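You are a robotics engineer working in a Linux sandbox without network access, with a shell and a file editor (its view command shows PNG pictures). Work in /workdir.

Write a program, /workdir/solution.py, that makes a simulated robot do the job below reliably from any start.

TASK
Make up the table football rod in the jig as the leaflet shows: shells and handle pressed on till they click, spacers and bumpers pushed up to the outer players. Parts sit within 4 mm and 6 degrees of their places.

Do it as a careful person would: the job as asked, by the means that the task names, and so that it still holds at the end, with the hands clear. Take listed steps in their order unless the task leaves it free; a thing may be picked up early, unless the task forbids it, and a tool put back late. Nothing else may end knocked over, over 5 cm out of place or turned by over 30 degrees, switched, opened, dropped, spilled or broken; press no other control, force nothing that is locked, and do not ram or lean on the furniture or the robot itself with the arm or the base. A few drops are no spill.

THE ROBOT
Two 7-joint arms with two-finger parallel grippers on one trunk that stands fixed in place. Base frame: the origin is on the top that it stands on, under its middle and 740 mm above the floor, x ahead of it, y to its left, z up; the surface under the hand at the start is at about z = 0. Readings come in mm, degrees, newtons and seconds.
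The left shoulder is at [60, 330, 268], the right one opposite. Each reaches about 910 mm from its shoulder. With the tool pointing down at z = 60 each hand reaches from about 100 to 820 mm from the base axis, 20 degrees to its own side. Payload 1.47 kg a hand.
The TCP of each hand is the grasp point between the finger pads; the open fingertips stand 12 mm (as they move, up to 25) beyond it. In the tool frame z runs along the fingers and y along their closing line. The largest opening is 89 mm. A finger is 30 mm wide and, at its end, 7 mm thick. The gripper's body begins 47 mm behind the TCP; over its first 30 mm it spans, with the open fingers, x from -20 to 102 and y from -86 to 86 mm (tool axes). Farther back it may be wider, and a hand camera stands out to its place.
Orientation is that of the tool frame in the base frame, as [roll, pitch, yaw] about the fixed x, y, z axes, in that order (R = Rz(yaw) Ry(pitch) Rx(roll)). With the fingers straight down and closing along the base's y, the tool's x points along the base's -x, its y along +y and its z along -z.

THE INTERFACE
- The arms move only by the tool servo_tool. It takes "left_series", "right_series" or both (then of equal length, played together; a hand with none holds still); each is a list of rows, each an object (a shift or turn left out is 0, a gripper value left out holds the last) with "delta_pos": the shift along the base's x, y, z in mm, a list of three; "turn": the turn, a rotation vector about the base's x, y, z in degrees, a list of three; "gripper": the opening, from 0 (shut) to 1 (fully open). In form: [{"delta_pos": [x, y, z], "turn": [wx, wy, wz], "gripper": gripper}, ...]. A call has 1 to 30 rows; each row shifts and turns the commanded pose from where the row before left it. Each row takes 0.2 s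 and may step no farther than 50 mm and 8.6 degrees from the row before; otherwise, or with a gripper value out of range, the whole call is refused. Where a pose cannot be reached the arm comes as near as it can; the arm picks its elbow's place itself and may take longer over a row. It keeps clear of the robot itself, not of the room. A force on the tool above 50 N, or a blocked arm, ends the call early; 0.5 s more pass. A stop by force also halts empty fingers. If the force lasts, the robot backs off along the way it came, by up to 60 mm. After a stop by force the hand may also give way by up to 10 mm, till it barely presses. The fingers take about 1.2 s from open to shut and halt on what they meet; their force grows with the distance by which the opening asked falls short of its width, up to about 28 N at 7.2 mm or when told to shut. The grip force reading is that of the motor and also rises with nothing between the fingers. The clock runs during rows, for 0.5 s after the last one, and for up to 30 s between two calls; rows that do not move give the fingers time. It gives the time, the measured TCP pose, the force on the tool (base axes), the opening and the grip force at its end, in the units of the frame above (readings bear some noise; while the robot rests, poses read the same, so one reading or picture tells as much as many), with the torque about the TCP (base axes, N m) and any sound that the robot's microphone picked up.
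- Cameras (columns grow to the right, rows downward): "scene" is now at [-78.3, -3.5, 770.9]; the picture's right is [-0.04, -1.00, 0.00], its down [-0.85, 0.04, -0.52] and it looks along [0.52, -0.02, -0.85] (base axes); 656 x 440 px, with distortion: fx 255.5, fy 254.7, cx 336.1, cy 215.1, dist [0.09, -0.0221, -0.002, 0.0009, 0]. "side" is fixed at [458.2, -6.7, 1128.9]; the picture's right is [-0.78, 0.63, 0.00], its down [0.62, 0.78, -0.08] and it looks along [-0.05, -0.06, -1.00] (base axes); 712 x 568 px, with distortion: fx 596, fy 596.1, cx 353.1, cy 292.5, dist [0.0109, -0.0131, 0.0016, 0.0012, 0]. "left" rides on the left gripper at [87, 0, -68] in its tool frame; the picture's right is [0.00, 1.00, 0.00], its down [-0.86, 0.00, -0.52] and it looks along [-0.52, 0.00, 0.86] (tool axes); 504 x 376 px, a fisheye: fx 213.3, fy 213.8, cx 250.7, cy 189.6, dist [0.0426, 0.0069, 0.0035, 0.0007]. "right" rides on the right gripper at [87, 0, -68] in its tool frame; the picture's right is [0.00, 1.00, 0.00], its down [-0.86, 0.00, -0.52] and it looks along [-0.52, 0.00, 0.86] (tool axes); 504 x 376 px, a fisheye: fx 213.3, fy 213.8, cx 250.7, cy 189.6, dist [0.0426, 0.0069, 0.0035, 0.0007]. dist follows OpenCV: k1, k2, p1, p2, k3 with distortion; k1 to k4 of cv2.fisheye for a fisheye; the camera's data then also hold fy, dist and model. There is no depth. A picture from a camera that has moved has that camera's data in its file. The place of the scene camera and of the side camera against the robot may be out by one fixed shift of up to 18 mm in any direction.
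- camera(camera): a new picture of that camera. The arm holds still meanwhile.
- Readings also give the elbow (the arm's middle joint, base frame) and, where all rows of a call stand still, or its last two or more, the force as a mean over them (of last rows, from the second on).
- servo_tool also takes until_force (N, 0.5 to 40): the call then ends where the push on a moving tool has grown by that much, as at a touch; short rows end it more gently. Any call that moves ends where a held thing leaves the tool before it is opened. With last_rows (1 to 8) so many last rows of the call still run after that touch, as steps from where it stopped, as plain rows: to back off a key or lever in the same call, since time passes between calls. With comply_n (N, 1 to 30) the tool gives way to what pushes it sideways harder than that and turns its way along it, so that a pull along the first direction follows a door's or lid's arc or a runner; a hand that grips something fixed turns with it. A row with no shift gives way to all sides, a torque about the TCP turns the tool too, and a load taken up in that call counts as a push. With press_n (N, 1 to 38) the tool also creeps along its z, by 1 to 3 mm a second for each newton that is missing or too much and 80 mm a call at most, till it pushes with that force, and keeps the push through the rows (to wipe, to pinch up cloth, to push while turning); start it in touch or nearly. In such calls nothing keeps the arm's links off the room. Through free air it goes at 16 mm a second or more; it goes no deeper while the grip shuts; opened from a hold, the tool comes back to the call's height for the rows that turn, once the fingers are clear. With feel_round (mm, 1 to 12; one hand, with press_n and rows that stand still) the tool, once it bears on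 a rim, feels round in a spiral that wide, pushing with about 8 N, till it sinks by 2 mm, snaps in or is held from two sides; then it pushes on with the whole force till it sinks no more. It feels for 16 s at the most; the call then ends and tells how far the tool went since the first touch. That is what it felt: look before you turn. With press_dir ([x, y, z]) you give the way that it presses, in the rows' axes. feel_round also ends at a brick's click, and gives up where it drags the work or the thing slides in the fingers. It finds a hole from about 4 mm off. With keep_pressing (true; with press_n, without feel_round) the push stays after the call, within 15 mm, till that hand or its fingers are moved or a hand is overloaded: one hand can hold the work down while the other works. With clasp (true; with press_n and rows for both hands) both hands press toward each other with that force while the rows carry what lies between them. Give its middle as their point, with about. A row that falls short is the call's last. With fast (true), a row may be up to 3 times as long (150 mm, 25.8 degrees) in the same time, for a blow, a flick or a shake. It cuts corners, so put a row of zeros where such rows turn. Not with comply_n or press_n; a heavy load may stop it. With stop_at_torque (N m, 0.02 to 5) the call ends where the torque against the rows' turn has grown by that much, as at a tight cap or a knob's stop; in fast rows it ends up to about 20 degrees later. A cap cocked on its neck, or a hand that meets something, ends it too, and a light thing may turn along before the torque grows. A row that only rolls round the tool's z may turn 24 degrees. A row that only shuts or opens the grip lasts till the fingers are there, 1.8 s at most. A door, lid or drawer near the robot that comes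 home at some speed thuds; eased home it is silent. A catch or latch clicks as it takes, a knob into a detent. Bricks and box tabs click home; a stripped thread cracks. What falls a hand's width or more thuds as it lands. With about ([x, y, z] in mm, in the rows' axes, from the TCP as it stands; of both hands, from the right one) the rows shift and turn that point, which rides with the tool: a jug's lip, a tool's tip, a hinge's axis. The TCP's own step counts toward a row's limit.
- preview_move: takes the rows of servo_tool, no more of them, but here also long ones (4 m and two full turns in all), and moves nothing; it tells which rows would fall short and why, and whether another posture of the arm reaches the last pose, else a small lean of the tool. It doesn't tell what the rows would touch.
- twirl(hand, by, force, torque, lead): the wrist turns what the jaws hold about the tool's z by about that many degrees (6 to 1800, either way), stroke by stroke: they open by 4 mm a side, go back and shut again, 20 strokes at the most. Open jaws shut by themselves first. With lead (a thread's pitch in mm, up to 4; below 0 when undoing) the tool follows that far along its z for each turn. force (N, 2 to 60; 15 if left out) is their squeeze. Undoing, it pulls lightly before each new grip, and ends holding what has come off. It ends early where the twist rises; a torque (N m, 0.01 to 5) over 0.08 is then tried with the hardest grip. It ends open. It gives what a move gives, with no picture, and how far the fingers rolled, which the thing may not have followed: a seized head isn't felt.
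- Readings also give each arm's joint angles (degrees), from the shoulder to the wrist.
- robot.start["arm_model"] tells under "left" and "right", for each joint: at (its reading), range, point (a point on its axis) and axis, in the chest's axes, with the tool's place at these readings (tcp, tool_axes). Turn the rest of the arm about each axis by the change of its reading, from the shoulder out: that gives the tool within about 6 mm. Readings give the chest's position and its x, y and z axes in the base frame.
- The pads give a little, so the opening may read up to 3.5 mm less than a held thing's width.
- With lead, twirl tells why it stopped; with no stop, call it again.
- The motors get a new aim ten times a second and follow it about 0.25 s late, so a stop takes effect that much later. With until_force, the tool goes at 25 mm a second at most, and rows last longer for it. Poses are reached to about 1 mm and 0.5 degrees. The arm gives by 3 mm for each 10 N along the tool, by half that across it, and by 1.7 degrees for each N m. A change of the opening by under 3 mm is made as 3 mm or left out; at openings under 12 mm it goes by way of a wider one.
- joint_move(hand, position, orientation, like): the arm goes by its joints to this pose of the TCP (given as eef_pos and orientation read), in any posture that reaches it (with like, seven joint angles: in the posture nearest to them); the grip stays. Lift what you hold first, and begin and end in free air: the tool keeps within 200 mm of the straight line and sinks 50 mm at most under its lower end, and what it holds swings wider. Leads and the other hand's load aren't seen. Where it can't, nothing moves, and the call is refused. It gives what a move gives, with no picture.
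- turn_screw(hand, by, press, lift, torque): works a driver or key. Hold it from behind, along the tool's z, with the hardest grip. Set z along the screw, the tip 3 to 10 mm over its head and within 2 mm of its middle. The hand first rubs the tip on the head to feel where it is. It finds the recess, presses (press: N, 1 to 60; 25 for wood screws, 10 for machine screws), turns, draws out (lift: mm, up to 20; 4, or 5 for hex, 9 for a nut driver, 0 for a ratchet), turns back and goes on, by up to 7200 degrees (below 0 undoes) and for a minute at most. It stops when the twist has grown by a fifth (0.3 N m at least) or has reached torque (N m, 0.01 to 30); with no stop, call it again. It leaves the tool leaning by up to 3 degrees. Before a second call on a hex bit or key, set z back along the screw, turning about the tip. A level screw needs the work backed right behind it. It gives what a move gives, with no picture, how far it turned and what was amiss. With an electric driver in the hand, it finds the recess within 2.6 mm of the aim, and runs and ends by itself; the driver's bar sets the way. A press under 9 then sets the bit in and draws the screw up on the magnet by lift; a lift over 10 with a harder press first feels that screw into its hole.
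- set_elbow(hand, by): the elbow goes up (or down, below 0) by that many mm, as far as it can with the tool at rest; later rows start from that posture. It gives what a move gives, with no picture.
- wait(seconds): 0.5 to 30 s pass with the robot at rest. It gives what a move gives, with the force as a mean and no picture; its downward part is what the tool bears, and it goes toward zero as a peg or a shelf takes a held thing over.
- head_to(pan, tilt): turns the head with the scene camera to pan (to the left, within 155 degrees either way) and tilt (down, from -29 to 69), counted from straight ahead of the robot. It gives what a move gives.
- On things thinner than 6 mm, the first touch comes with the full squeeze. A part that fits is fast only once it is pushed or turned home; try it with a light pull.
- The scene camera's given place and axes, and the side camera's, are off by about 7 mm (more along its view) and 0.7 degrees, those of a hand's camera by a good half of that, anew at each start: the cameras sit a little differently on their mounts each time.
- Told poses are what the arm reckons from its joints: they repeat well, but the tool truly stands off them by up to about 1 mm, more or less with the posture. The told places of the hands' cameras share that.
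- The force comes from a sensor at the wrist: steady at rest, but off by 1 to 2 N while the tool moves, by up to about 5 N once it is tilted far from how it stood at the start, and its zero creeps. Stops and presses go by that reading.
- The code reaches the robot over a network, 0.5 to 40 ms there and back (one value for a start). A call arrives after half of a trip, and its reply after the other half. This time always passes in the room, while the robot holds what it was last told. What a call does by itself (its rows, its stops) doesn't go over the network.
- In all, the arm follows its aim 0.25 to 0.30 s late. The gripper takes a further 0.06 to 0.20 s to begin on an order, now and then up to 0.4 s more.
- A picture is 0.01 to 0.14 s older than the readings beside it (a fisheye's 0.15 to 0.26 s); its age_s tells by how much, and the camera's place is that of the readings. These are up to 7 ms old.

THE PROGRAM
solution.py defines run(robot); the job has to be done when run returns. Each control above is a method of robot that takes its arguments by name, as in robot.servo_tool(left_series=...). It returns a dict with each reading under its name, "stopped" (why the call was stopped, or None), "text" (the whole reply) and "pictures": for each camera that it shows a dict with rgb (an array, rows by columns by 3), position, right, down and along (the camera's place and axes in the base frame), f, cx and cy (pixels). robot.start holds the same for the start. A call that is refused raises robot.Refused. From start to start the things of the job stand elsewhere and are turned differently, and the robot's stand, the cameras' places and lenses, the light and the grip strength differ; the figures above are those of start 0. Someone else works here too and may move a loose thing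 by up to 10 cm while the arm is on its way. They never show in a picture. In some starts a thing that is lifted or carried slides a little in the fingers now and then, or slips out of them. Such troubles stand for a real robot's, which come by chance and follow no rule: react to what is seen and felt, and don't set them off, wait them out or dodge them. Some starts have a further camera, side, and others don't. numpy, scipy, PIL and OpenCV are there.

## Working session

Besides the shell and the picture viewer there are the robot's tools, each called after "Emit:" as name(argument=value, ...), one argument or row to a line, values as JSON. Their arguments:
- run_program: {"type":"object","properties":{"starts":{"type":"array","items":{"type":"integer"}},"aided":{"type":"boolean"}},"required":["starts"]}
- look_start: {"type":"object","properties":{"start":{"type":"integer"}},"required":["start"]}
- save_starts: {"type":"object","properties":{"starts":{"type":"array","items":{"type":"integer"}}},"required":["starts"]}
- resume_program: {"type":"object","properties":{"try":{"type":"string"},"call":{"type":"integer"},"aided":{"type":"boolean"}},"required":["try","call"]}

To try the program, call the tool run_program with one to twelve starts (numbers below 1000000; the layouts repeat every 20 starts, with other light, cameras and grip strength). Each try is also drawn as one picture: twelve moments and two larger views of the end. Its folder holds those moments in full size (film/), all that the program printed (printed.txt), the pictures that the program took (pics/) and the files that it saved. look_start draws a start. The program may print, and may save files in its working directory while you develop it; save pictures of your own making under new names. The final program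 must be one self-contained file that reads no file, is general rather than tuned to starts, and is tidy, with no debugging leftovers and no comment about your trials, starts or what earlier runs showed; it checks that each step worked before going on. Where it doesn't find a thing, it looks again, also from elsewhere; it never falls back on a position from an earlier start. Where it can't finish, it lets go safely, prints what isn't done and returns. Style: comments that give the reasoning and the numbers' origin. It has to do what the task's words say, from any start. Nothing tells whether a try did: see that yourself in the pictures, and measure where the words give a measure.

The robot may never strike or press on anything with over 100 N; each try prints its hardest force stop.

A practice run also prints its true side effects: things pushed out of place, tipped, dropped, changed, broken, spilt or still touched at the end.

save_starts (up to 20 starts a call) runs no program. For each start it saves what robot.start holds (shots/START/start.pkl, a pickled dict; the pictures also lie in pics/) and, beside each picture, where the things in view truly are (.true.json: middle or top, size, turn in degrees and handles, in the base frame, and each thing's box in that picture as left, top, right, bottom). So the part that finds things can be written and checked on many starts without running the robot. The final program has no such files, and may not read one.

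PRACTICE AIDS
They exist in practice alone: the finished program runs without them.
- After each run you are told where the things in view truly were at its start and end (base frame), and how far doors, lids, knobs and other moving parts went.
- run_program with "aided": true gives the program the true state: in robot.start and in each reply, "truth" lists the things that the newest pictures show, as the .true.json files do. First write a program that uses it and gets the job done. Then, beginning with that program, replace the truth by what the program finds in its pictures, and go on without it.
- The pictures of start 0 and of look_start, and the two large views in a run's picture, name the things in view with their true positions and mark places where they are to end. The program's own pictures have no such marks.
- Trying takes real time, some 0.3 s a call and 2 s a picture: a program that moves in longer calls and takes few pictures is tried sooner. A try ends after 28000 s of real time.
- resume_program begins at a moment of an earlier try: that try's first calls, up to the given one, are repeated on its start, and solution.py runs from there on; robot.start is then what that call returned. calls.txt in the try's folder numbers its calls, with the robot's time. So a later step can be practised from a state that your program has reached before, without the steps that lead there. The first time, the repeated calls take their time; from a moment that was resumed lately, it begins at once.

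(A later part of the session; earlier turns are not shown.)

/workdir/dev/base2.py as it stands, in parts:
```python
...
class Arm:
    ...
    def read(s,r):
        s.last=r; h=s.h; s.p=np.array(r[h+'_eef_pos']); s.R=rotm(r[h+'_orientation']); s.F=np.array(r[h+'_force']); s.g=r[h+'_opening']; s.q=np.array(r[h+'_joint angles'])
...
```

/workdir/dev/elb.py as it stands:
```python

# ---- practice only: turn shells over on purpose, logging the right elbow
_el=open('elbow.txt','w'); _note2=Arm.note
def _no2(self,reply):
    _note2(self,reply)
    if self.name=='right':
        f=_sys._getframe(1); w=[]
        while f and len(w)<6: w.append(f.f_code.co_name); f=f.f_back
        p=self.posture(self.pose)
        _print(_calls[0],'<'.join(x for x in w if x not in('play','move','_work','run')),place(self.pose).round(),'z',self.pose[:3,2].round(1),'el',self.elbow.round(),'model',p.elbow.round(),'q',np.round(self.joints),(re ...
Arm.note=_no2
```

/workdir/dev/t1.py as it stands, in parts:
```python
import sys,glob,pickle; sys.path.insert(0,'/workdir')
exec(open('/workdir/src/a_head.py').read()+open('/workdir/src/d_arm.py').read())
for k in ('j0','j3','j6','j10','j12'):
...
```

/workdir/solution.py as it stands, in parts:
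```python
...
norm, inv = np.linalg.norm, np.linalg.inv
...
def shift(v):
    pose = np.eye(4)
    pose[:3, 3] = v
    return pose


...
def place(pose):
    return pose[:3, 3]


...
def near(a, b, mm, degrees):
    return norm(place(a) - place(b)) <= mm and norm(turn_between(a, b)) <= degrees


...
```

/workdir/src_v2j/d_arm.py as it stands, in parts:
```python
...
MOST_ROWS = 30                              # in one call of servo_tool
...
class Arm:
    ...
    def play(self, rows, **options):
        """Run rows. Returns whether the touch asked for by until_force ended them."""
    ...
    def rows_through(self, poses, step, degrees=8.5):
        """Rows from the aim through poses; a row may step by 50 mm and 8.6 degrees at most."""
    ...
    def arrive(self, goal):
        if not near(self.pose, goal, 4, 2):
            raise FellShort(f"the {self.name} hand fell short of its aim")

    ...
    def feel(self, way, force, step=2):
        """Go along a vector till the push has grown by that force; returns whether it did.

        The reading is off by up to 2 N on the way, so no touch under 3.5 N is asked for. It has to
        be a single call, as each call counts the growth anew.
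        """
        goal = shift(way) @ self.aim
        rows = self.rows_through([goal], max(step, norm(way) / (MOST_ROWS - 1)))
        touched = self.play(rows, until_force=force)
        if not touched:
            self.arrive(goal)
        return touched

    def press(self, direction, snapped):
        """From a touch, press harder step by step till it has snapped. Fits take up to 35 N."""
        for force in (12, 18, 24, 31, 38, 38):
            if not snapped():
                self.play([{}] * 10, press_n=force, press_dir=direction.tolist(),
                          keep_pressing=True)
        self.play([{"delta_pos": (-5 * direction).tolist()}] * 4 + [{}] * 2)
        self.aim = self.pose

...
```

```bash
cd /workdir && grep -E "feel lay|TAKE|see_load|Setback" runs/046_start335/log.txt | sed -E 's/ +/ /g' | cut -c1-130 | grep -B17 -A5 "does not drop"; grep -E "feel lay|TAKE|see_load|Setback" runs/045_start317/log.txt | sed -E 's/ +/ /g' | cut -c1-130 | grep -B15 -A6 "does not drop"
```

```text
c322 573s feel lay r [ 0. 0. -16.] -> True went [ 0.3 0. -11.5] at [114.3 109. 71. ] F [0.3 0.3 1. ] g 26.0
c352 630s TAKE right front shell cost 86 w 31.6 [ 198.8 -340.6 0. ] tw 61/24 -> [ 223.6 -344.4 0. ] tw 45/24
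c367 651s TAKE right front shell cost 64 w 25.6 [ 223.6 -344.4 0. ] tw 45/24 -> [ 139.8 -189.9 38. ] tw -0/24
c377 664s fit see_load front shell [66] [-0.5 -0. 0.1 -0. 0.9 -0.2] share 0.70 pres 0.62 
c379 667s feel lay r [ 0. 0. -16.] -> True went [ 0.2 -0. -7.5] at [ 125.5 -189.9 74.3] F [-0.7 -0.7 1.5] g 26.0
c381 670s feel lay r [ 0. 0. -16.] -> True went [ 1. 0.6 -5. ] at [ 125.3 -190.3 76.8] F [ 1.3 -0.3 -0.1] g 26.0
c383 673s feel lay r [ 0. 0. -16.] -> True went [ 0.2 0.3 -4. ] at [ 123.3 -189.5 78.5] F [-0.2 -0.4 0.2] g 26.0
c385 677s feel lay r [ 0. 0. -16.] -> True went [-0.3 0.3 -8.2] at [ 126. -190.6 73.6] F [ 0.3 -0.6 1. ] g 26.0
c387 680s feel lay r [ 0. 0. -16.] -> True went [ 0.3 -0.3 -8.6] at [ 126.6 -189.2 73.2] F [ 0.2 -0.4 -0.2] g 26.0
c389 683s feel lay r [ 0. 0. -16.] -> True went [-0.1 0.3 -3.9] at [ 123.2 -189.6 77.9] F [ 0.2 -0.2 0.2] g 26.0
c391 687s feel lay r [ 0. 0. -16.] -> True went [-0.3 0.3 -6.2] at [ 127. -189.6 75.6] F [ 0. -0.4 -0.4] g 26.0
c393 690s feel lay r [ 0. 0. -16.] -> True went [ 0.3 -0.2 -4.6] at [ 125.6 -192.1 77.2] F [ 0.4 -0.3 -0.1] g 26.0
c395 693s feel lay r [ 0. 0. -16.] -> True went [ 0.3 -0.4 -6.3] at [ 125.6 -188.3 75.5] F [ 0.2 -0.6 0.8] g 26.0
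c397 696s feel lay r [ 0. 0. -16.] -> True went [-0.4 0.2 -4.3] at [ 121.9 -190.7 77.5] F [ 0. -0.1 -0.2] g 26.0
c399 699s feel lay r [ 0. 0. -16.] -> True went [ 0.1 0.3 -4.5] at [ 122.4 -188.6 77.3] F [ 0. -0.4 0.3] g 26.0
c401 702s feel lay r [ 0. 0. -16.] -> True went [ 0.2 -0.4 -5.5] at [ 128.5 -191.3 76.3] F [0.1 0. 0.9] g 26.0
c403 705s feel lay r [ 0. 0. -16.] -> True went [-0.2 -0.3 -5.7] at [ 128.1 -189.2 76.1] F [-0.4 -0.1 -0.2] g 26.0
c403 705s PRINT Setback: the right front shell does not drop into its seat.
c425 739s TAKE right front shell cost 71 w 25.6 [ 224.5 -343.9 0. ] tw -135/24 -> [ 139.8 -189.9 38. ] tw 180/24
c438 763s fit see_load front shell [71] [-0.1 -0.1 -0.1 -0. -0.3 -0.2] share 0.92 pres 0.71 
c440 767s feel lay r [ 0. 0. -16.] -> True went [ -0.3 0.2 -10.4] at [ 124.9 -189.7 71.8] F [0.1 0.2 0.9] g 26.0
c464 815s TAKE left spacer cost 51 w 25 [323.5 -8. 22.5] tw -91/0 -> [155. 132.1 38. ] tw -90/20
c474 830s fit see_load spacer [75] [-0. 0. -0.4 -0. 0. -0. ] share 0.45 pres 0.13 
c187 285s TAKE left back shell cost 38 w 31.6 [266. 477.6 0. ] tw -76/12 -> [240.6 359.6 24. ] tw -0/12
c198 300s fit see_load back shell [38] [-0.8 -0.1 -0.5 -0. 0.5 -0.2] share 0.71 pres 0.50 
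c200 303s feel lay l [ 0. 0. -16.] -> True went [-0.1 0.2 -6.4] at [256.8 360. 60.6] F [ 0.2 -0.4 -0.1] g 32.0
c202 306s feel lay l [ 0. 0. -16.] -> True went [ 1.2 0.5 -6.1] at [257.1 359.3 60.9] F [-0.1 -0.6 0.3] g 32.0
c204 310s feel lay l [ 0. 0. -16.] -> True went [-0. -0.8 -7. ] at [255.9 360. 60. ] F [ 1. -1.2 0. ] g 32.0
c206 313s feel lay l [ 0. 0. -16.] -> True went [-0.5 0.2 -5.5] at [257.4 359. 61.5] F [-0.2 0. 0.7] g 32.0
c208 316s feel lay l [ 0. 0. -16.] -> True went [-0. -0.1 -5.3] at [257.9 360.7 61.7] F [ 0.5 -0.9 0.4] g 32.0
c210 320s feel lay l [ 0. 0. -16.] -> True went [ 0.5 0.2 -6.5] at [255.4 360. 60.5] F [ 1.1 -1. -0.4] g 32.0
c212 323s feel lay l [ 0. 0. -16.] -> True went [-1.4 -0.6 -5.3] at [257.5 359.2 61.7] F [-0.3 -1.1 0.4] g 32.0
c214 326s feel lay l [ 0. 0. -16.] -> True went [ 0.7 0.9 -5.4] at [257.6 358.7 61.6] F [ 0. -0.4 0.4] g 32.0
c216 329s feel lay l [ 0. 0. -16.] -> True went [ 0.4 -1.2 -5.8] at [257.3 360.6 61.2] F [ 0.4 -1. -0.2] g 32.0
c218 332s feel lay l [ 0. 0. -16.] -> True went [-0.5 0.6 -3.9] at [253.4 359.4 63.1] F [ 1.3 -0.9 0.5] g 32.0
c220 335s feel lay l [ 0. 0. -16.] -> True went [ 0.7 -0.1 -5.1] at [254.6 360.7 61.9] F [ 0.9 -0.5 0.3] g 32.0
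c222 338s feel lay l [ 0. 0. -16.] -> True went [-1.2 0.4 -4.1] at [258.7 359.2 62.9] F [-0.3 -0.7 0.1] g 32.0
c224 341s feel lay l [ 0. 0. -16.] -> True went [ 0.6 -0.3 -4.1] at [260.5 360.5 62.9] F [-0.1 -0.6 0.4] g 32.0
c224 341s PRINT Setback: the left back shell does not drop into its seat.
c258 402s TAKE left back shell cost 62 w 31.6 [263.3 476.8 0. ] tw -75/24 -> [240.6 359.6 24. ] tw -0/24
c269 419s fit see_load back shell [47] [-0.9 -0.1 0.2 0. 0.2 0.1] share 0.56 pres 0.31 
c271 423s feel lay l [ 0. 0. -16.] -> True went [ 0.1 0.3 -6.2] at [259.8 360.1 61.4] F [ 0.7 -0.8 -0.4] g 32.0
c273 426s feel lay l [ 0. 0. -16.] -> True went [ 1. 0.2 -6. ] at [259.7 359. 61.6] F [ 0.4 -0.2 -0.1] g 32.0
c275 430s feel lay l [ 0. 0. -16.] -> True went [ -0.2 -0.5 -12. ] at [258.5 360.3 55.6] F [ 1. -0.6 0.6] g 32.0
c286 451s TAKE right front shell cost 23 w 31.6 [ 343. -392. 0.] tw -25/0 -> [ 358.2 -344.4 0. ] tw -90/0
```

```bash
cd /workdir && sed -n 194,202p runs/046_start336/calls.txt | cut -c1-260; awk '$1>=192 && $1<=217' runs/046_start336/elbow.txt | sed -E 's/ +/ /g' | cut -c1-210 | head -30; grep -E "^c(19[3-9]|20[0-9]|21[0-6]) .*!" runs/046_start336/log.txt | cut -c1-260 | head
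```

```text
194 340.8 s servo_tool
195 343.0 s servo_tool
196 344.2 s servo_tool
197 345.3 s servo_tool
198 346.5 s servo_tool
199 347.7 s servo_tool
200 348.9 s servo_tool
201 350.1 s servo_tool
202 351.3 s servo_tool
192 lay<bring<assemble<work [153. 111. 63.] z [-0. 0. -1.] el [ 105. -224. 543.] model [ 83. -220. 544.] q [ 58. 13. 20. 132. -6. 36. 83.] 
193 feel<_f<lay<bring<assemble [153. 111. 57.] z [-0. 0. -1.] el [ 107. -221. 541.] model [ 85. -216. 542.] q [ 58. 14. 20. 132. -7. 35. 83.] stopped in row 8 (right hand): the force on the tool changed
194 lay<bring<assemble<work [152. 111. 64.] z [-0. 0. -1.] el [ 104. -225. 543.] model [ 83. -220. 544.] q [ 58. 13. 20. 132. -7. 36. 84.] 
195 feel<_f<lay<bring<assemble [152. 111. 57.] z [-0. 0. -1.] el [ 107. -221. 541.] model [ 84. -216. 542.] q [ 58. 14. 20. 132. -8. 35. 84.] stopped in row 8 (right hand): the force on the tool changed
196 lay<bring<assemble<work [153. 112. 64.] z [-0. 0. -1.] el [ 104. -225. 543.] model [ 83. -220. 544.] q [ 58. 13. 20. 132. -7. 36. 83.] 
197 feel<_f<lay<bring<assemble [153. 112. 64.] z [-0. 0. -1.] el [ 105. -225. 543.] model [ 83. -220. 544.] q [ 58. 13. 20. 132. -7. 36. 83.] stopped in row 3 (right hand): the force on the tool changed
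198 lay<bring<assemble<work [154. 111. 64.] z [ 0. -0. -1.] el [ 104. -225. 543.] model [ 83. -220. 544.] q [ 58. 13. 20. 132. -7. 36. 84.] 
199 feel<_f<lay<bring<assemble [154. 111. 64.] z [ 0. -0. -1.] el [ 104. -225. 543.] model [ 83. -220. 544.] q [ 58. 13. 20. 132. -8. 36. 84.] stopped in row 4 (right hand): the force on the tool changed
200 lay<bring<assemble<work [154. 112. 65.] z [-0. 0. -1.] el [ 105. -225. 543.] model [ 83. -221. 544.] q [ 58. 13. 20. 132. -7. 36. 83.] 
201 feel<_f<lay<bring<assemble [154. 112. 65.] z [-0. 0. -1.] el [ 105. -225. 543.] model [ 84. -221. 544.] q [ 58. 13. 20. 132. -7. 36. 83.] stopped in row 3 (right hand): the force on the tool changed
202 lay<bring<assemble<work [152. 111. 63.] z [-0. -0. -1.] el [ 105. -224. 542.] model [ 84. -219. 543.] q [ 58. 13. 20. 132. -7. 36. 83.] 
203 feel<_f<lay<bring<assemble [152. 111. 57.] z [-0. -0. -1.] el [ 107. -221. 541.] model [ 84. -216. 542.] q [ 58. 14. 20. 132. -7. 35. 84.] stopped in row 8 (right hand): the force on the tool changed
204 lay<bring<assemble<work [153. 111. 62.] z [-0. 0. -1.] el [ 105. -224. 543.] model [ 84. -220. 544.] q [ 58. 13. 20. 132. -6. 36. 83.] 
205 feel<_f<lay<bring<assemble [153. 111. 57.] z [-0. 0. -1.] el [ 107. -221. 541.] model [ 84. -216. 542.] q [ 58. 14. 20. 132. -7. 35. 83.] stopped in row 8 (right hand): the force on the tool changed
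206 lay<bring<assemble<work [153. 110. 63.] z [-0. 0. -1.] el [ 105. -225. 543.] model [ 83. -220. 544.] q [ 58. 13. 20. 133. -7. 36. 83.] 
207 feel<_f<lay<bring<assemble [153. 110. 62.] z [-0. 0. -1.] el [ 105. -225. 543.] model [ 83. -220. 544.] q [ 58. 13. 20. 133. -7. 36. 83.] stopped in row 4 (right hand): the force on the tool changed
208 lay<bring<assemble<work [154. 113. 64.] z [-0. 0. -1.] el [ 105. -224. 542.] model [ 84. -219. 543.] q [ 58. 13. 20. 132. -7. 36. 83.] 
209 feel<_f<lay<bring<assemble [154. 113. 64.] z [-0. 0. -1.] el [ 105. -224. 543.] model [ 83. -219. 543.] q [ 58. 13. 20. 132. -7. 36. 83.] stopped in row 3 (right hand): the force on the tool changed
210 lay<bring<assemble<work [150. 111. 64.] z [-0. 0. -1.] el [ 104. -225. 543.] model [ 83. -221. 544.] q [ 58. 13. 20. 132. -7. 36. 84.] 
211 feel<_f<lay<bring<assemble [151. 111. 63.] z [-0. 0. -1.] el [ 104. -225. 543.] model [ 83. -221. 544.] q [ 58. 13. 20. 132. -6. 36. 83.] stopped in row 4 (right hand): the force on the tool changed
212 lay<bring<assemble<work [150. 112. 64.] z [ 0. 0. -1.] el [ 104. -225. 543.] model [ 82. -221. 544.] q [ 58. 13. 20. 132. -7. 36. 84.] 
213 feel<_f<lay<bring<assemble [151. 112. 64.] z [ 0. 0. -1.] el [ 104. -225. 543.] model [ 83. -220. 544.] q [ 58. 13. 20. 132. -7. 36. 84.] stopped in row 3 (right hand): the force on the tool changed
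214 lay<bring<assemble<work [153. 110. 63.] z [-0. -0. -1.] el [ 105. -224. 543.] model [ 84. -220. 544.] q [ 58. 13. 20. 132. -7. 36. 83.] 
215 feel<_f<lay<bring<assemble [153. 110. 57.] z [-0. -0. -1.] el [ 107. -221. 541.] model [ 84. -216. 542.] q [ 58. 14. 20. 132. -8. 35. 84.] stopped in row 8 (right hand): the force on the tool changed
216 lay<bring<assemble<work [153. 110. 62.] z [-0. -0. -1.] el [ 106. -224. 542.] model [ 84. -219. 543.] q [ 57. 13. 20. 132. -6. 36. 82.] 
217 let_go<work<<module> [153. 110. 62.] z [-0. 0. -1.] el [ 106. -224. 542.] model [ 84. -219. 543.] q [ 57. 13. 20. 132. -6. 36. 82.] 
```

```bash
cd /workdir && python3 - <<'PY'
p='src/d_arm.py'; s=open(p).read()
old=s[s.index('        The reading is off by up to 2 N on the way, so no touch'):s.index('    def press(self')]
new='''        The reading is off by up to 2 N on the way, so no touch under 3.5 N is asked for. It has to
        be a single call, as each call counts the growth anew. The jerk of setting off may still
        pass for a light touch, so one that comes at once is felt for again, more firmly.
        """
        start, goal = self.aim, shift(way) @ self.aim
        rows = self.rows_through([goal], max(step, norm(way) / (MOST_ROWS - 1)))
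        touched = self.play(rows, until_force=force)
        if not touched:
            self.arrive(goal)
        elif force < 5 and near(self.pose, start, 2.5, 2):
            return self.feel(place(goal) - place(self.aim), 5, step)
        return touched

'''
open(p,'w').write(s.replace(old,new))
PY
./mk.sh dev/elb.py; cat src/e_plan.py
```

```text
# --------------------------------------------------------------------------------- planning
# Costs only rank the ways that are possible; one unit is as bad as one degree of the hand's lean.

JAW_ROOM = 14           # the jaws open this much wider than a part
DETOUR = 75             # the cost of putting a shell down to regrip it


class Hold(NamedTuple):
    """A way for the fingers to stand at a part, to grip it or to push it."""

    tool: np.ndarray        # the tool's pose in the part's frame
    width: float            # the jaws' opening
    room: float = JAW_ROOM  # how much wider they come down
    short: float = 0        # how far before its seat a sleeve has to be let go
    cost: float = 0
    final: bool = True      # whether the part can go into its place like this


Plan = namedtuple("Plan", "cost arm part hold source target")


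def hand_at(x, low, opening, lean=0, twist=0):
    """The tool with the middle of its fingertips at x and their lowest corner at height low.

    It leans toward +x; with no twist its camera is on that side and its jaws close along y.
    """
    tip = [x, 0, low + FINGER_HALF * abs(np.sin(np.radians(lean)))]
    return shift(tip) @ turn(lean * Y) @ tool_pose(tip_length(opening) * Z, twist)


# For each section of a shell: how far toward the head the pads may reach, and its width.
SECTIONS = {"torso": (28, 31.6), "shorts": (-6, 25.6), "foot": (-30, 23.2)}
ROD_CLEAR = 8.5         # fingertips this far from the axis of the 14 mm rod pass over it


def shell_holds(final, names=SECTIONS, rolls=(0,), leans=(0, -12, 12, -24, 24, -34, 34)):
    """The pads cover a shell's side from 3 mm up, and stop short of its next wider section.

    They reach deeper on one that lies aslant, where they only meet two of its edges.
    """
    holds, middle = [], shift(SHELL_THICK / 2 * Z)
    for name, roll, lean, twist in product(names, rolls, leans, (0, 180)):
        (edge, width), a = SECTIONS[name], np.radians(lean)
        width = abs(turn(roll * X)[1, 1:3]) @ [width, SHELL_THICK]
        x = edge - FINGER_HALF * np.cos(a) - max(0, (SHELL_THICK - 3) * np.tan(a))
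        hand = hand_at(x, -1 if roll % 90 else 3, width, lean, twist)
        holds.append(Hold(middle @ turn(roll * X) @ inv(middle) @ hand, width, final=name == final,
                          cost=10 * (name == "foot") + 25 * (roll % 90 > 0)))
    return holds


def pinches(x, low, width, lean=0):
    """With the very fingertips: only to fetch a round part that has rolled against something."""
    return [Hold(hand_at(x, low, width, lean, twist), width, 6, cost=70, final=False)
            for twist in (0, 180)]


def ring_holds(model, diameter):
    """By its sides; the same with the fingers' corners, if it stands on end; by its upper rim.

    Only the last fits where the rod's end is next to one of the robot's columns.
    """
    half, low = LENGTH[model] / 2, 4 - diameter / 2
    return [hold for twist in (0, 180) for hold in (
        Hold(hand_at(0, low, diameter, 0, twist), diameter, short=25 - half, cost=twist / 18),
        Hold(hand_at(half - 12, -21, diameter, -45, twist), diameter, short=8),
        Hold(hand_at(0, ROD_CLEAR, 2 * half, 0, twist - 90), 2 * half, short=33 - half, cost=60))
    ] + pinches(0, -4, diameter) + pinches(half - 9, -18, diameter, -60)


def ring_pushes(model):
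    """From behind, with the fingers astride the rod or else shut above it."""
    half = LENGTH[model] / 2
    return [hold for twist in (0, 180) for hold in (
        Hold(hand_at(-half - FINGER_HALF, -7, 18, 0, twist), 18, 0, cost=twist / 18),
        Hold(hand_at(-half - 7, ROD_CLEAR, 0, 0, twist - 90), 0, 0, cost=60))]


# A front shell goes in by its shorts, as the rod is in the fingers' way at the torso. The rod is
# held as near its middle as its collar allows, and less deeply if it lies on the bare top.
HOLDS = {BACK: shell_holds("torso"), FRONT: shell_holds("shorts"),
         ROD: [Hold(hand_at(-46, low, 14, 0, twist), 14, cost=cost)
               for low, cost in ((-13, 0), (-5, 40)) for twist in (0, 180)]
         + pinches(0, -4, 14) + pinches(-85, -4, 14),
         SPACER: ring_holds(SPACER, 25), BUMPER: ring_holds(BUMPER, 30),
         HANDLE: [Hold(hand_at(x, low, 33, 0, twist), 33, short=short, cost=cost + twist / 18 - x)
                  for x, short in ((0, 6), (-42, 22))
                  for low, cost in ((-12, 0), (-7, 30)) for twist in (0, 180)]
         + pinches(0, -3, 33)}
# A shell that lies on its face or edge is passed from one of these holds to one of those. On its
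# pins, a back shell tips by 20 degrees to one side.
OVERTURNED = shell_holds(None, ("torso", "foot"), (180, -160, 160, -90, 90))
UPRIGHT = shell_holds(None, ("torso", "foot"), leans=(0,))

# A front shell is pressed midway between its pins, with the fingertips' lowest edge.
PUSHES = {FRONT: [Hold(flat(16, 0, 0, yaw) @ hand_at(-np.sign(lean) * 14, 14.4, 0, lean), 0, 0)
                  for yaw in range(0, 360, 45) for lean in (0, -12, 12, -24, 24)],
          ROD: HOLDS[ROD], SPACER: ring_pushes(SPACER), BUMPER: ring_pushes(BUMPER),
          HANDLE: [Hold(hand_at(-LENGTH[HANDLE] / 2 - FINGER_HALF, -12, 0, 0, twist), 0, 0)
                   for twist in (0, 180)]}
# The shut fingers with the long edge of one tip on a point: they need the least room like this.
FINGERTIPS = [
    Hold(turn(yaw * Z) @ turn(lean * Y) @ tool_pose([-7, 0, tip_length(0)], twist), 0, 0)
    for yaw, lean, twist in product(range(0, 360, 30), (5, 25, 45), (-90, 90))]


def standing(pose):
    return abs(pose[2, 0]) > 0.5


def overturned(part):
    return part.model in SHELLS and part.pose[2, 2] < 0.7


def crests(part):
    """The points of a part's upper side that lie over the middles of its solids."""
    model, pose = part
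    eyes = {tuple(carry(pose, solid.middle)[:2].round()) + (200,) for solid in model.solids}
    return [eye - cast(model.solids, carry(inv(pose), eye), -pose[2:3, :3])[1] * Z for eye in eyes]


def alike(model, pose, flips=(0,)):
    """The poses of a part that come to the same thing: round parts may be spun about their axis."""
    spins = [0] if model in SHELLS else range(0, 360, 15) if standing(pose) else range(-60, 61, 10)
    return [pose @ turn(flip * Z) @ turn(spin * X) for flip in flips for spin in spins]


def levelled(pose):
    """A round part's pose, spun so that its z is uppermost."""
    return flat(*place(pose), bearing(pose[:3, 0])) @ turn((angle(pose[:3, 0], Z) - 90) * Y)


def upward(tool):
    """The steepest way for the jaws to leave a part: they can only slide along their pads."""
    return unit(Z - tool[2, 1] * tool[:3, 1])


@lru_cache
def hand_skin(opening):
    return np.vstack([skin(fingers(opening), 6), skin(palm(opening) + HAND_FITTINGS, 11)])


def gap(points, things, radius=0):
    """The least distance of balls from things; only counted up to 30 mm."""
    least = 30
    for model, pose in things:
        local = carry(inv(pose), points)
        local = local[(abs(local - model.middle) < model.half + radius + least).all(1)]
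        if len(local):
            least = min(least, distance(model.solids, local).min() - radius)
    return least


def arm_gap(arm, tool, opening, things):
    """How clear the hand is, and the wrist and forearm: a chain of balls of 55 mm radius."""
    p = arm.posture(tool)
    links = np.vstack([carry(tool, [-200 * Z, -260 * Z]), np.linspace(p.wrist, p.elbow, 6)])
    return min(gap(carry(tool, hand_skin(round(opening))), things),
               gap(links, [t for t in things if t.model in (LEAFLET, WALLS)], 55))


def stance_cost(arm, pose, hold, things):
    """How awkward it is to come down to a hold on a part at that pose; inf if it can't be done."""
    tool, opening = pose @ hold.tool, round(hold.width + hold.room)
    lean = angle(tool[:3, 2], -Z)
    strain = max(arm.strain(tool), arm.strain(shift(60 * Z) @ tool)) if lean < 62 else np.inf
    if strain == np.inf:
        return np.inf
    tips = carry(tool, np.vstack([hand_skin(opening), hand_skin(round(hold.width))]))
    if min(tips[:, 2].min(), gap(tips, things)) < 0.5:
        return np.inf
    # What lies under the fingertips may be near, since its height is known; all else may not.
    room = min(arm_gap(arm, shift(up * upward(tool)) @ tool, opening, things) for up in (16, 40))
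    if room < 1.5:
        return np.inf
    failures = sum(near(tool, pose, 20, 10) for pose in arm.shunned)
    return hold.cost + lean + strain + max(0, 12 - room) ** 2 / 2 + 25 * failures


def run_cost(arm, pose, hold, things, first, last):
    """The cost of the worst stance on a straight run between two shifts of a part's pose."""
    stages = np.linspace(first, last, 2 + int(norm(last - first) / 20))
    return max(stance_cost(arm, shift(stage) @ pose, hold, things) for stage in stages)


def way_out(arm, part, hold, things):
    """The level shift that brings a part out from under the rod; None if there is none."""
    body = carry(part.pose, part.model.skin)
    things = [t for t in things if t.model is ROD]
    for length, heading in product(range(0, 200, 20), range(0, 360, 30)):
        way = carry(turn(heading * Z), length * X)
        if min(gap(body + way + up * Z, things) for up in (20, 32)) > 5 and all(
                arm_gap(arm, shift(share * way) @ part.pose @ hold.tool, hold.width, things) > 2
                for share in np.linspace(0, 1, length // 7 + 1)
        ) and arm.strain(shift(way) @ part.pose @ hold.tool) < 60:
            return way
    return None


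# What is searched for: the height of its origin as it is laid out, and the yaws tried.
PARTS = [(BACK, 0, (0, 360, 10)), (ROD, ROD_ON_REST, (30, 151, 2)), (HANDLE, 27, (0, 180, 10)),
         (BUMPER, 25, (0, 180, 15)), (SPACER, 22, (0, 180, 15))]
COUNT = {BACK: 3, FRONT: 3, ROD: 1, HANDLE: 1, BUMPER: 2, SPACER: 2}
LIKE_ENOUGH = 0.68      # about a third of a thing's patches may be hidden, shaded or blurred
# Where a hand can stand to have a point in its picture: how far back, how far up, and its pitch.
NEAR_LOOKOUTS = [(0, 0, 0), (80, 30, 0), (-30, 0, -20), (130, 0, 25)]
FAR_LOOKOUTS = [(-80, 40, -10), (-140, 50, -20), (200, 40, 35)]


class Bench:
    """What stands on the top, and the ways among it."""

    def __init__(self):
        self.jig = None
        self.fixtures = {}      # by model
        self.placed = {}        # by step: the parts that are at their seats, or on the rod
        self.loose = []

    def things(self, but=None):
        """All that a hand has to keep clear of."""
        things = [Thing(STAND, np.eye(4)), *self.fixtures.values(), *self.parts()]
        if self.jig is not None:
            things += [Thing(JIG, self.jig), Thing(WALLS, self.jig)]
        return [thing for thing in things if thing is not but]

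    def elbow_room(self, point):
        """How far an elbow, 90 mm thick, could go from a point before it met a wall."""
        if self.jig is None:
            return np.inf
        return distance(WALLS.solids, carry(inv(self.jig), [point]))[0] - 45

    def parts(self):
        return self.loose + list(self.placed.values())

    def missing(self, model):
        return COUNT[model] - sum(part.model is model for part in self.parts())

    def forget(self, part):
        self.loose = [thing for thing in self.loose if thing is not part]

    def find_fixtures(self, views):
        """Find what is only to be kept clear of. Returns the survey, and where parts may lie."""
        survey, heading = Survey(views), bearing(self.jig[:3, 0])
        top = survey.distance(TOP, self.jig) < -10
        top &= survey.distance(STAND.solids, np.eye(4)) > 0
        taken, yaws = np.zeros_like(top), heading + np.arange(-30, 31, 2)
        for model in (LEAFLET, BATTEN, REST):
            for pose, score in survey.find(model, 0, yaws, 1, top & ~taken):
                if score > LIKE_ENOUGH:
                    self.fixtures[model] = Thing(model, pose)
            if model in self.fixtures:
                taken |= survey.distance(model.solids, self.fixtures[model].pose) < 0
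            if model is LEAFLET:
                top &= ~taken
        return survey, top

    def sightings(self, views):
        """Forget loose parts that are gone, and yield what looks like those that are missing.

        Each comes with its likeness; the big ones first, as they hide look-alikes of the small.
        """
        (survey, top), heading = self.find_fixtures(views), bearing(self.jig[:3, 0])
        for part in self.loose:
            if presence(part, views) < 0.4:
                self.forget(part)
        for model, z, yaws in PARTS:
            wanted = sum(map(self.missing, akin(model)))
            cells = top.copy()
            for other, pose in self.parts() if wanted else []:
                if model.colour[0] in other.colour[~other.absent]:
                    cells &= survey.distance(other.solids, pose) > 8
            for pose, score in survey.find(
                    model, z, heading + np.arange(*yaws), wanted + 2, cells) if wanted else []:
                yield Thing(shell_kind(pose, views) if model in SHELLS else model,
                            self.lying(model, pose) if model in SLEEVES else pose), score

    def in_groove(self, pose):
        if BATTEN not in self.fixtures:
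            return False
        across, along, _ = abs(carry(inv(self.fixtures[BATTEN].pose), place(pose)))
        return across < 7 and along < BATTEN.half[1]

    def lying(self, model, pose):
        """A round part lies along the batten's groove if it is in it, else on the top."""
        x, y, yaw, floor = *pose[:2, 3], bearing(pose[:3, 0]), 0
        if self.in_groove(pose):
            yaw += wrap(2 * (bearing(self.fixtures[BATTEN].pose[:3, 1]) - yaw)) / 2
            floor = GROOVE_FLOOR
        return flat(x, y, floor + HOLDS[model][0].width / 2, yaw)

    def settled(self, part):
        """A part that is seen to lie about flat lies just so: this takes out the views' error."""
        model, pose = part
        if model in SHELLS:
            rest = flat(*pose[:2, 3], 0, bearing(pose[:3, 0]))
        else:
            pose = levelled(pose)
            rest = self.lying(model, pose)
        return Thing(model, rest if near(rest, pose, 3.5, 20 if model in RINGS else 6) else pose)

    def on_jig(self, part):
        return gap(carry(part.pose, part.model.skin) * [1, 1, 0], [Thing(JIG, self.jig)]) < 1

    def viewpoints(self, arms, at, count):
        """The first arm that gets well round a point, and poses that see it from several sides."""
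        def usable(arm, pose):
            return (arm.strain(pose) < 8 and not any(near(pose, bad, 20, 10) for bad in arm.shunned)
                    and arm_gap(arm, pose, FULLY_OPEN, self.things()) > 20)

        for lookouts in (NEAR_LOOKOUTS, NEAR_LOOKOUTS + FAR_LOOKOUTS):
            around = [
                tool_pose([*at[:2], TRAVEL_HEIGHT + up], twist) @ shift(-back * X) @ turn(pitch * Y)
                for twist in range(0, 360, 45) for back, up, pitch in lookouts]
            choices = [(arm, [pose for pose in around if usable(arm, pose)]) for arm in arms]
            arm, poses = max(choices, key=lambda choice: min(14, len(choice[1])))
            if len(poses) > count:
                break
        sights = unit(np.reshape([carry(pose, place(CAMERA)) - at for pose in poses], (-1, 3)))
        costs = np.array([norm(place(pose) - at) + angle(pose[:3, 2], -Z)
                          + norm(turn_between(arm.pose, pose)) / 8 for pose in poses])
        chosen = []         # near and upright ones, but each well apart from those before it
        for _ in range(min(count, len(poses))):
            chosen.append(poses[costs.argmin()])
            costs += 500 * np.maximum(0, 1 - norm(sights - sights[costs.argmin()], axis=1)) ** 2
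        first = np.sign(arm.posture(arm.pose).roll)
        return arm, sorted(chosen, key=lambda pose: -first * arm.posture(pose).roll)

    def rooms(self, arm, pose):
        """How clear of everything an arm would be at a pose and, if it has one, its load."""
        things, load = self.things(), arm.load
        return [arm_gap(arm, pose, arm.opening, things)] + (
            [gap(carry(pose @ load.pose, load.model.skin), things)] if load else [])

    def route(self, arm, goal):
        """The straightest route that keeps the arm and its load 20 mm from everything."""
        routes = []
        for bow in (0, -60, 60, -120, -180):
            poses = arm.route(goal, TRAVEL_HEIGHT, bow * X)
            tight = sum(max(0, 20 - room) ** 2
                        for pose in poses[:-1] for room in self.rooms(arm, pose))
            awkward = sum(min(100, arm.strain(pose)) for pose in poses)
            routes.append((10 * tight + awkward + abs(bow), poses))
            if routes[-1][0] < 60:
                break
        return cheapest_first(routes)[0][1]

    def pickups(self, arms, part, holds):
        """All ways to take a part, as plans that have no target yet."""
        things = self.things(but=part)
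        flips = (0, 180) if part.model in RINGS else (0,)
        for arm, hold, pose in product(arms, holds, alike(part.model, part.pose, flips)):
            cost = stance_cost(arm, pose, hold, things) + norm(place(pose) - arm.shoulder) / 40
            if cost < np.inf and way_out(arm, Thing(part.model, pose), hold, things) is not None:
                yield Plan(cost, arm, part, hold, pose, None)

    def plans(self, arms, part, targets, run_in, final):
        """All ways to take a part and bring it to one of the targets, the easiest first."""
        things, ends, plans = self.things(but=part), {}, []
        holds = [hold for hold in HOLDS[part.model] if hold.final or not final]
        for plan in self.pickups(arms, part, holds):
            arm, hold = plan.arm, plan.hold
            if (arm, id(hold)) not in ends:
                ends[arm, id(hold)] = [
                    (run_cost(arm, pose, hold, things, -run_in, -hold.short * unit(run_in)), pose)
                    for target in targets for pose in alike(part.model, target)]
            for cost, target in ends[arm, id(hold)]:
                if cost < np.inf:
                    # Short ways, small turns and a wrist near its middle are preferred.
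                    effort = (norm(place(target) - place(plan.source))
                              + norm(turn_between(plan.source, target))
                              + abs(arm.posture(target @ hold.tool).roll)) / 40
                    plans.append(plan._replace(cost=plan.cost + cost + effort, target=target))
        return cheapest_first(plans)

    def pushes(self, arms, part, run_in):
        """All ways to push a placed part, the easiest first. The nearer arm is the stiffer one."""
        things = [thing for thing in self.things(but=part) if thing.model is not ROD]
        return cheapest_first(
            Plan(run_cost(arm, pose, hold, things, -run_in, 0 * X)
                 + norm(place(pose) - arm.shoulder) / 5
                 + abs(arm.posture(pose @ hold.tool).roll) / 40, arm, part, hold, None, pose)
            for arm, hold, pose in product(arms, PUSHES[part.model], alike(*part)))

    def clearings(self, arms, part):
        """Level shifts that take a part to where it can be picked up; short, roomy ones first."""
        things, body, ways = self.things(), carry(part.pose, part.model.skin), []
        rolls = part.model not in SHELLS and not standing(part.pose)
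        for length, heading in product((18, 30, 45, 65, 90, 120, 150),
                                       range(0, 360, 180 if rolls else 30)):
            way = carry(turn((bearing(part.pose[:3, 0]) + heading) * Z), length * X)
            rooms = [gap(body + share * way, things) for share in np.linspace(0, 1, length // 6)]
            if (min(rooms) > min(rooms[0], 2) - 1.5
                    and distance(TOP, carry(inv(self.jig), body + way)).max() < -20):
                ways.append((length - 4 * gap(body + way + 9 * Z, things), way))
        holds, rated = OVERTURNED if overturned(part) else HOLDS[part.model], []
        for cost, way in cheapest_first(ways)[:20]:
            plans = self.pickups(arms, Thing(part.model, shift(way) @ part.pose), holds)
            rated.append((cost + 2 * min([150] + [plan.cost for plan in plans]), way))
        return [way for _, way in cheapest_first(rated)]

    def drags(self, arms, part):
        """Ways to slide a part that is off the bench's list to a clearing, under a fingertip."""
        if part.model is ROD or (part.model in SLEEVES and self.in_groove(part.pose)):
            return          # these would only be pulled off what holds them
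        things = self.things()
        starts = cheapest_first(
            Plan(stance_cost(arm, shift(at), hold, things), arm, part, hold, shift(at), None)
            for arm, hold, at in product(arms, FINGERTIPS, crests(part)))
        for way in self.clearings(arms, part) if starts else []:
            plans = []
            for plan in starts:
                # Drawn along a line that misses its middle, a part swings round and stays behind.
                lever = abs(np.cross(place(plan.source) - place(part.pose), unit(way))[2])
                cost = run_cost(plan.arm, plan.source, plan.hold, things, way / 4, way)
                plans.append(plan._replace(cost=plan.cost + cost + 2 * lever,
                                           target=shift(way) @ plan.source))
            yield from cheapest_first(plans)[:6]

    def meeting(self, plan, taker):
        """A pose in the air where the other hand can take a shell over, and its hold; or None."""
        ways = []           # midway between the arms, and high enough for level hands
        for x, y, yaw, roll, hold in product(
                (300, 340, 380), (0, -70, 70), (0, 180), range(0, 360, 45), UPRIGHT):
            pose = flat(x, y, 310, yaw) @ turn(roll * X)
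            hands = [(plan.arm, pose @ plan.hold.tool), (taker, pose @ hold.tool)]
            # Each hand comes from its own side, not from below, and has its own end of the shell.
            if abs(hold.tool[0, 3] - plan.hold.tool[0, 3]) > 30 and all(
                    arm.side * tool[1, 2] < -0.6 and tool[2, 2] < 0.1 and arm.strain(tool) < 20
                    and arm_gap(arm, tool, 50, self.things()) > 25 for arm, tool in hands):
                effort = sum(40 * arm.strain(tool) + abs(arm.posture(tool).roll)
                             for arm, tool in hands)
                ways.append((x - abs(y) - effort, pose, hold))
        return best(ways)[1:] if ways else None

    def allot(self, arms, steps):
        """Share like parts out among their seats. Returns for each step its part and the plans."""
        parts = [thing for thing in self.loose if thing.model is steps[0].model]
        table = [
            [self.plans(arms, part, [self.jig @ step.seat], self.jig[:3, :3] @ step.run_in, True)
             for part in parts] for step in steps[:len(parts)]]
        detour = 3 * DETOUR if steps[0].model in SLEEVES else DETOUR
        costs = [[min([detour] + [plan.cost for plan in plans]) for plans in row] for row in table]
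        pairs = zip(*linear_sum_assignment(costs)) if parts else []
        return [(steps[i], parts[j], table[i][j]) for i, j in pairs]

    def berths(self, part, seat):
        """Free places for a round part on the rest or the batten, the nearest to its seat first."""
        holder, poses = REST, [flat(0, 30, ROD_ON_REST, 90)]
        if part.model in SLEEVES:
            # Fingers that hold a ring aslant meet the batten first, and let it fall the last bit.
            z = GROOVE_FLOOR + HOLDS[part.model][0].width / 2 + 12 * standing(part.pose)
            holder = BATTEN
            poses = [flat(0, y, z, yaw) for y in range(-140, 141, 20) for yaw in (90, -90)]
        poses = [self.fixtures[holder].pose @ pose for pose in poses if holder in self.fixtures]
        others = [other for other in self.parts() if other is not part]
        for pose in sorted(poses, key=lambda pose: norm(place(pose) - place(seat))):
            if gap(carry(pose, part.model.skin), others) > (8 if part.model is ROD else 25):
                yield pose

    def spots(self, arms, part, seat):
        """Free places on the top, the nearest first, from which a shell can go to its seat."""
        things = self.things(but=part)
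        ends = [(stance_cost(arm, seat, hold, things), arm, hold)
                for arm, hold in product(arms, HOLDS[part.model]) if hold.final]
        ends = [end for end in ends if end[0] < min(cost for cost, _, _ in ends) + 10]
        things.append(Thing(ROD, self.jig @ ROD_SEAT))
        points = lattice([(190, 560), span(620), (0, 0)], 35)       # within easy reach
        points = points[distance(TOP, carry(inv(self.jig), points)) < -100]
        detour = norm(points - place(part.pose), axis=1) + norm(points - place(seat), axis=1) / 2
        for point, yaw in product(points[detour.argsort()], (0, -45, 45, -90, 90)):
            spot = flat(*point, yaw)
            if gap(carry(spot, part.model.skin), things) > 25 and any(
                    stance_cost(arm, spot, hold, things) < cost + 3 for cost, arm, hold in ends):
                yield spot
```

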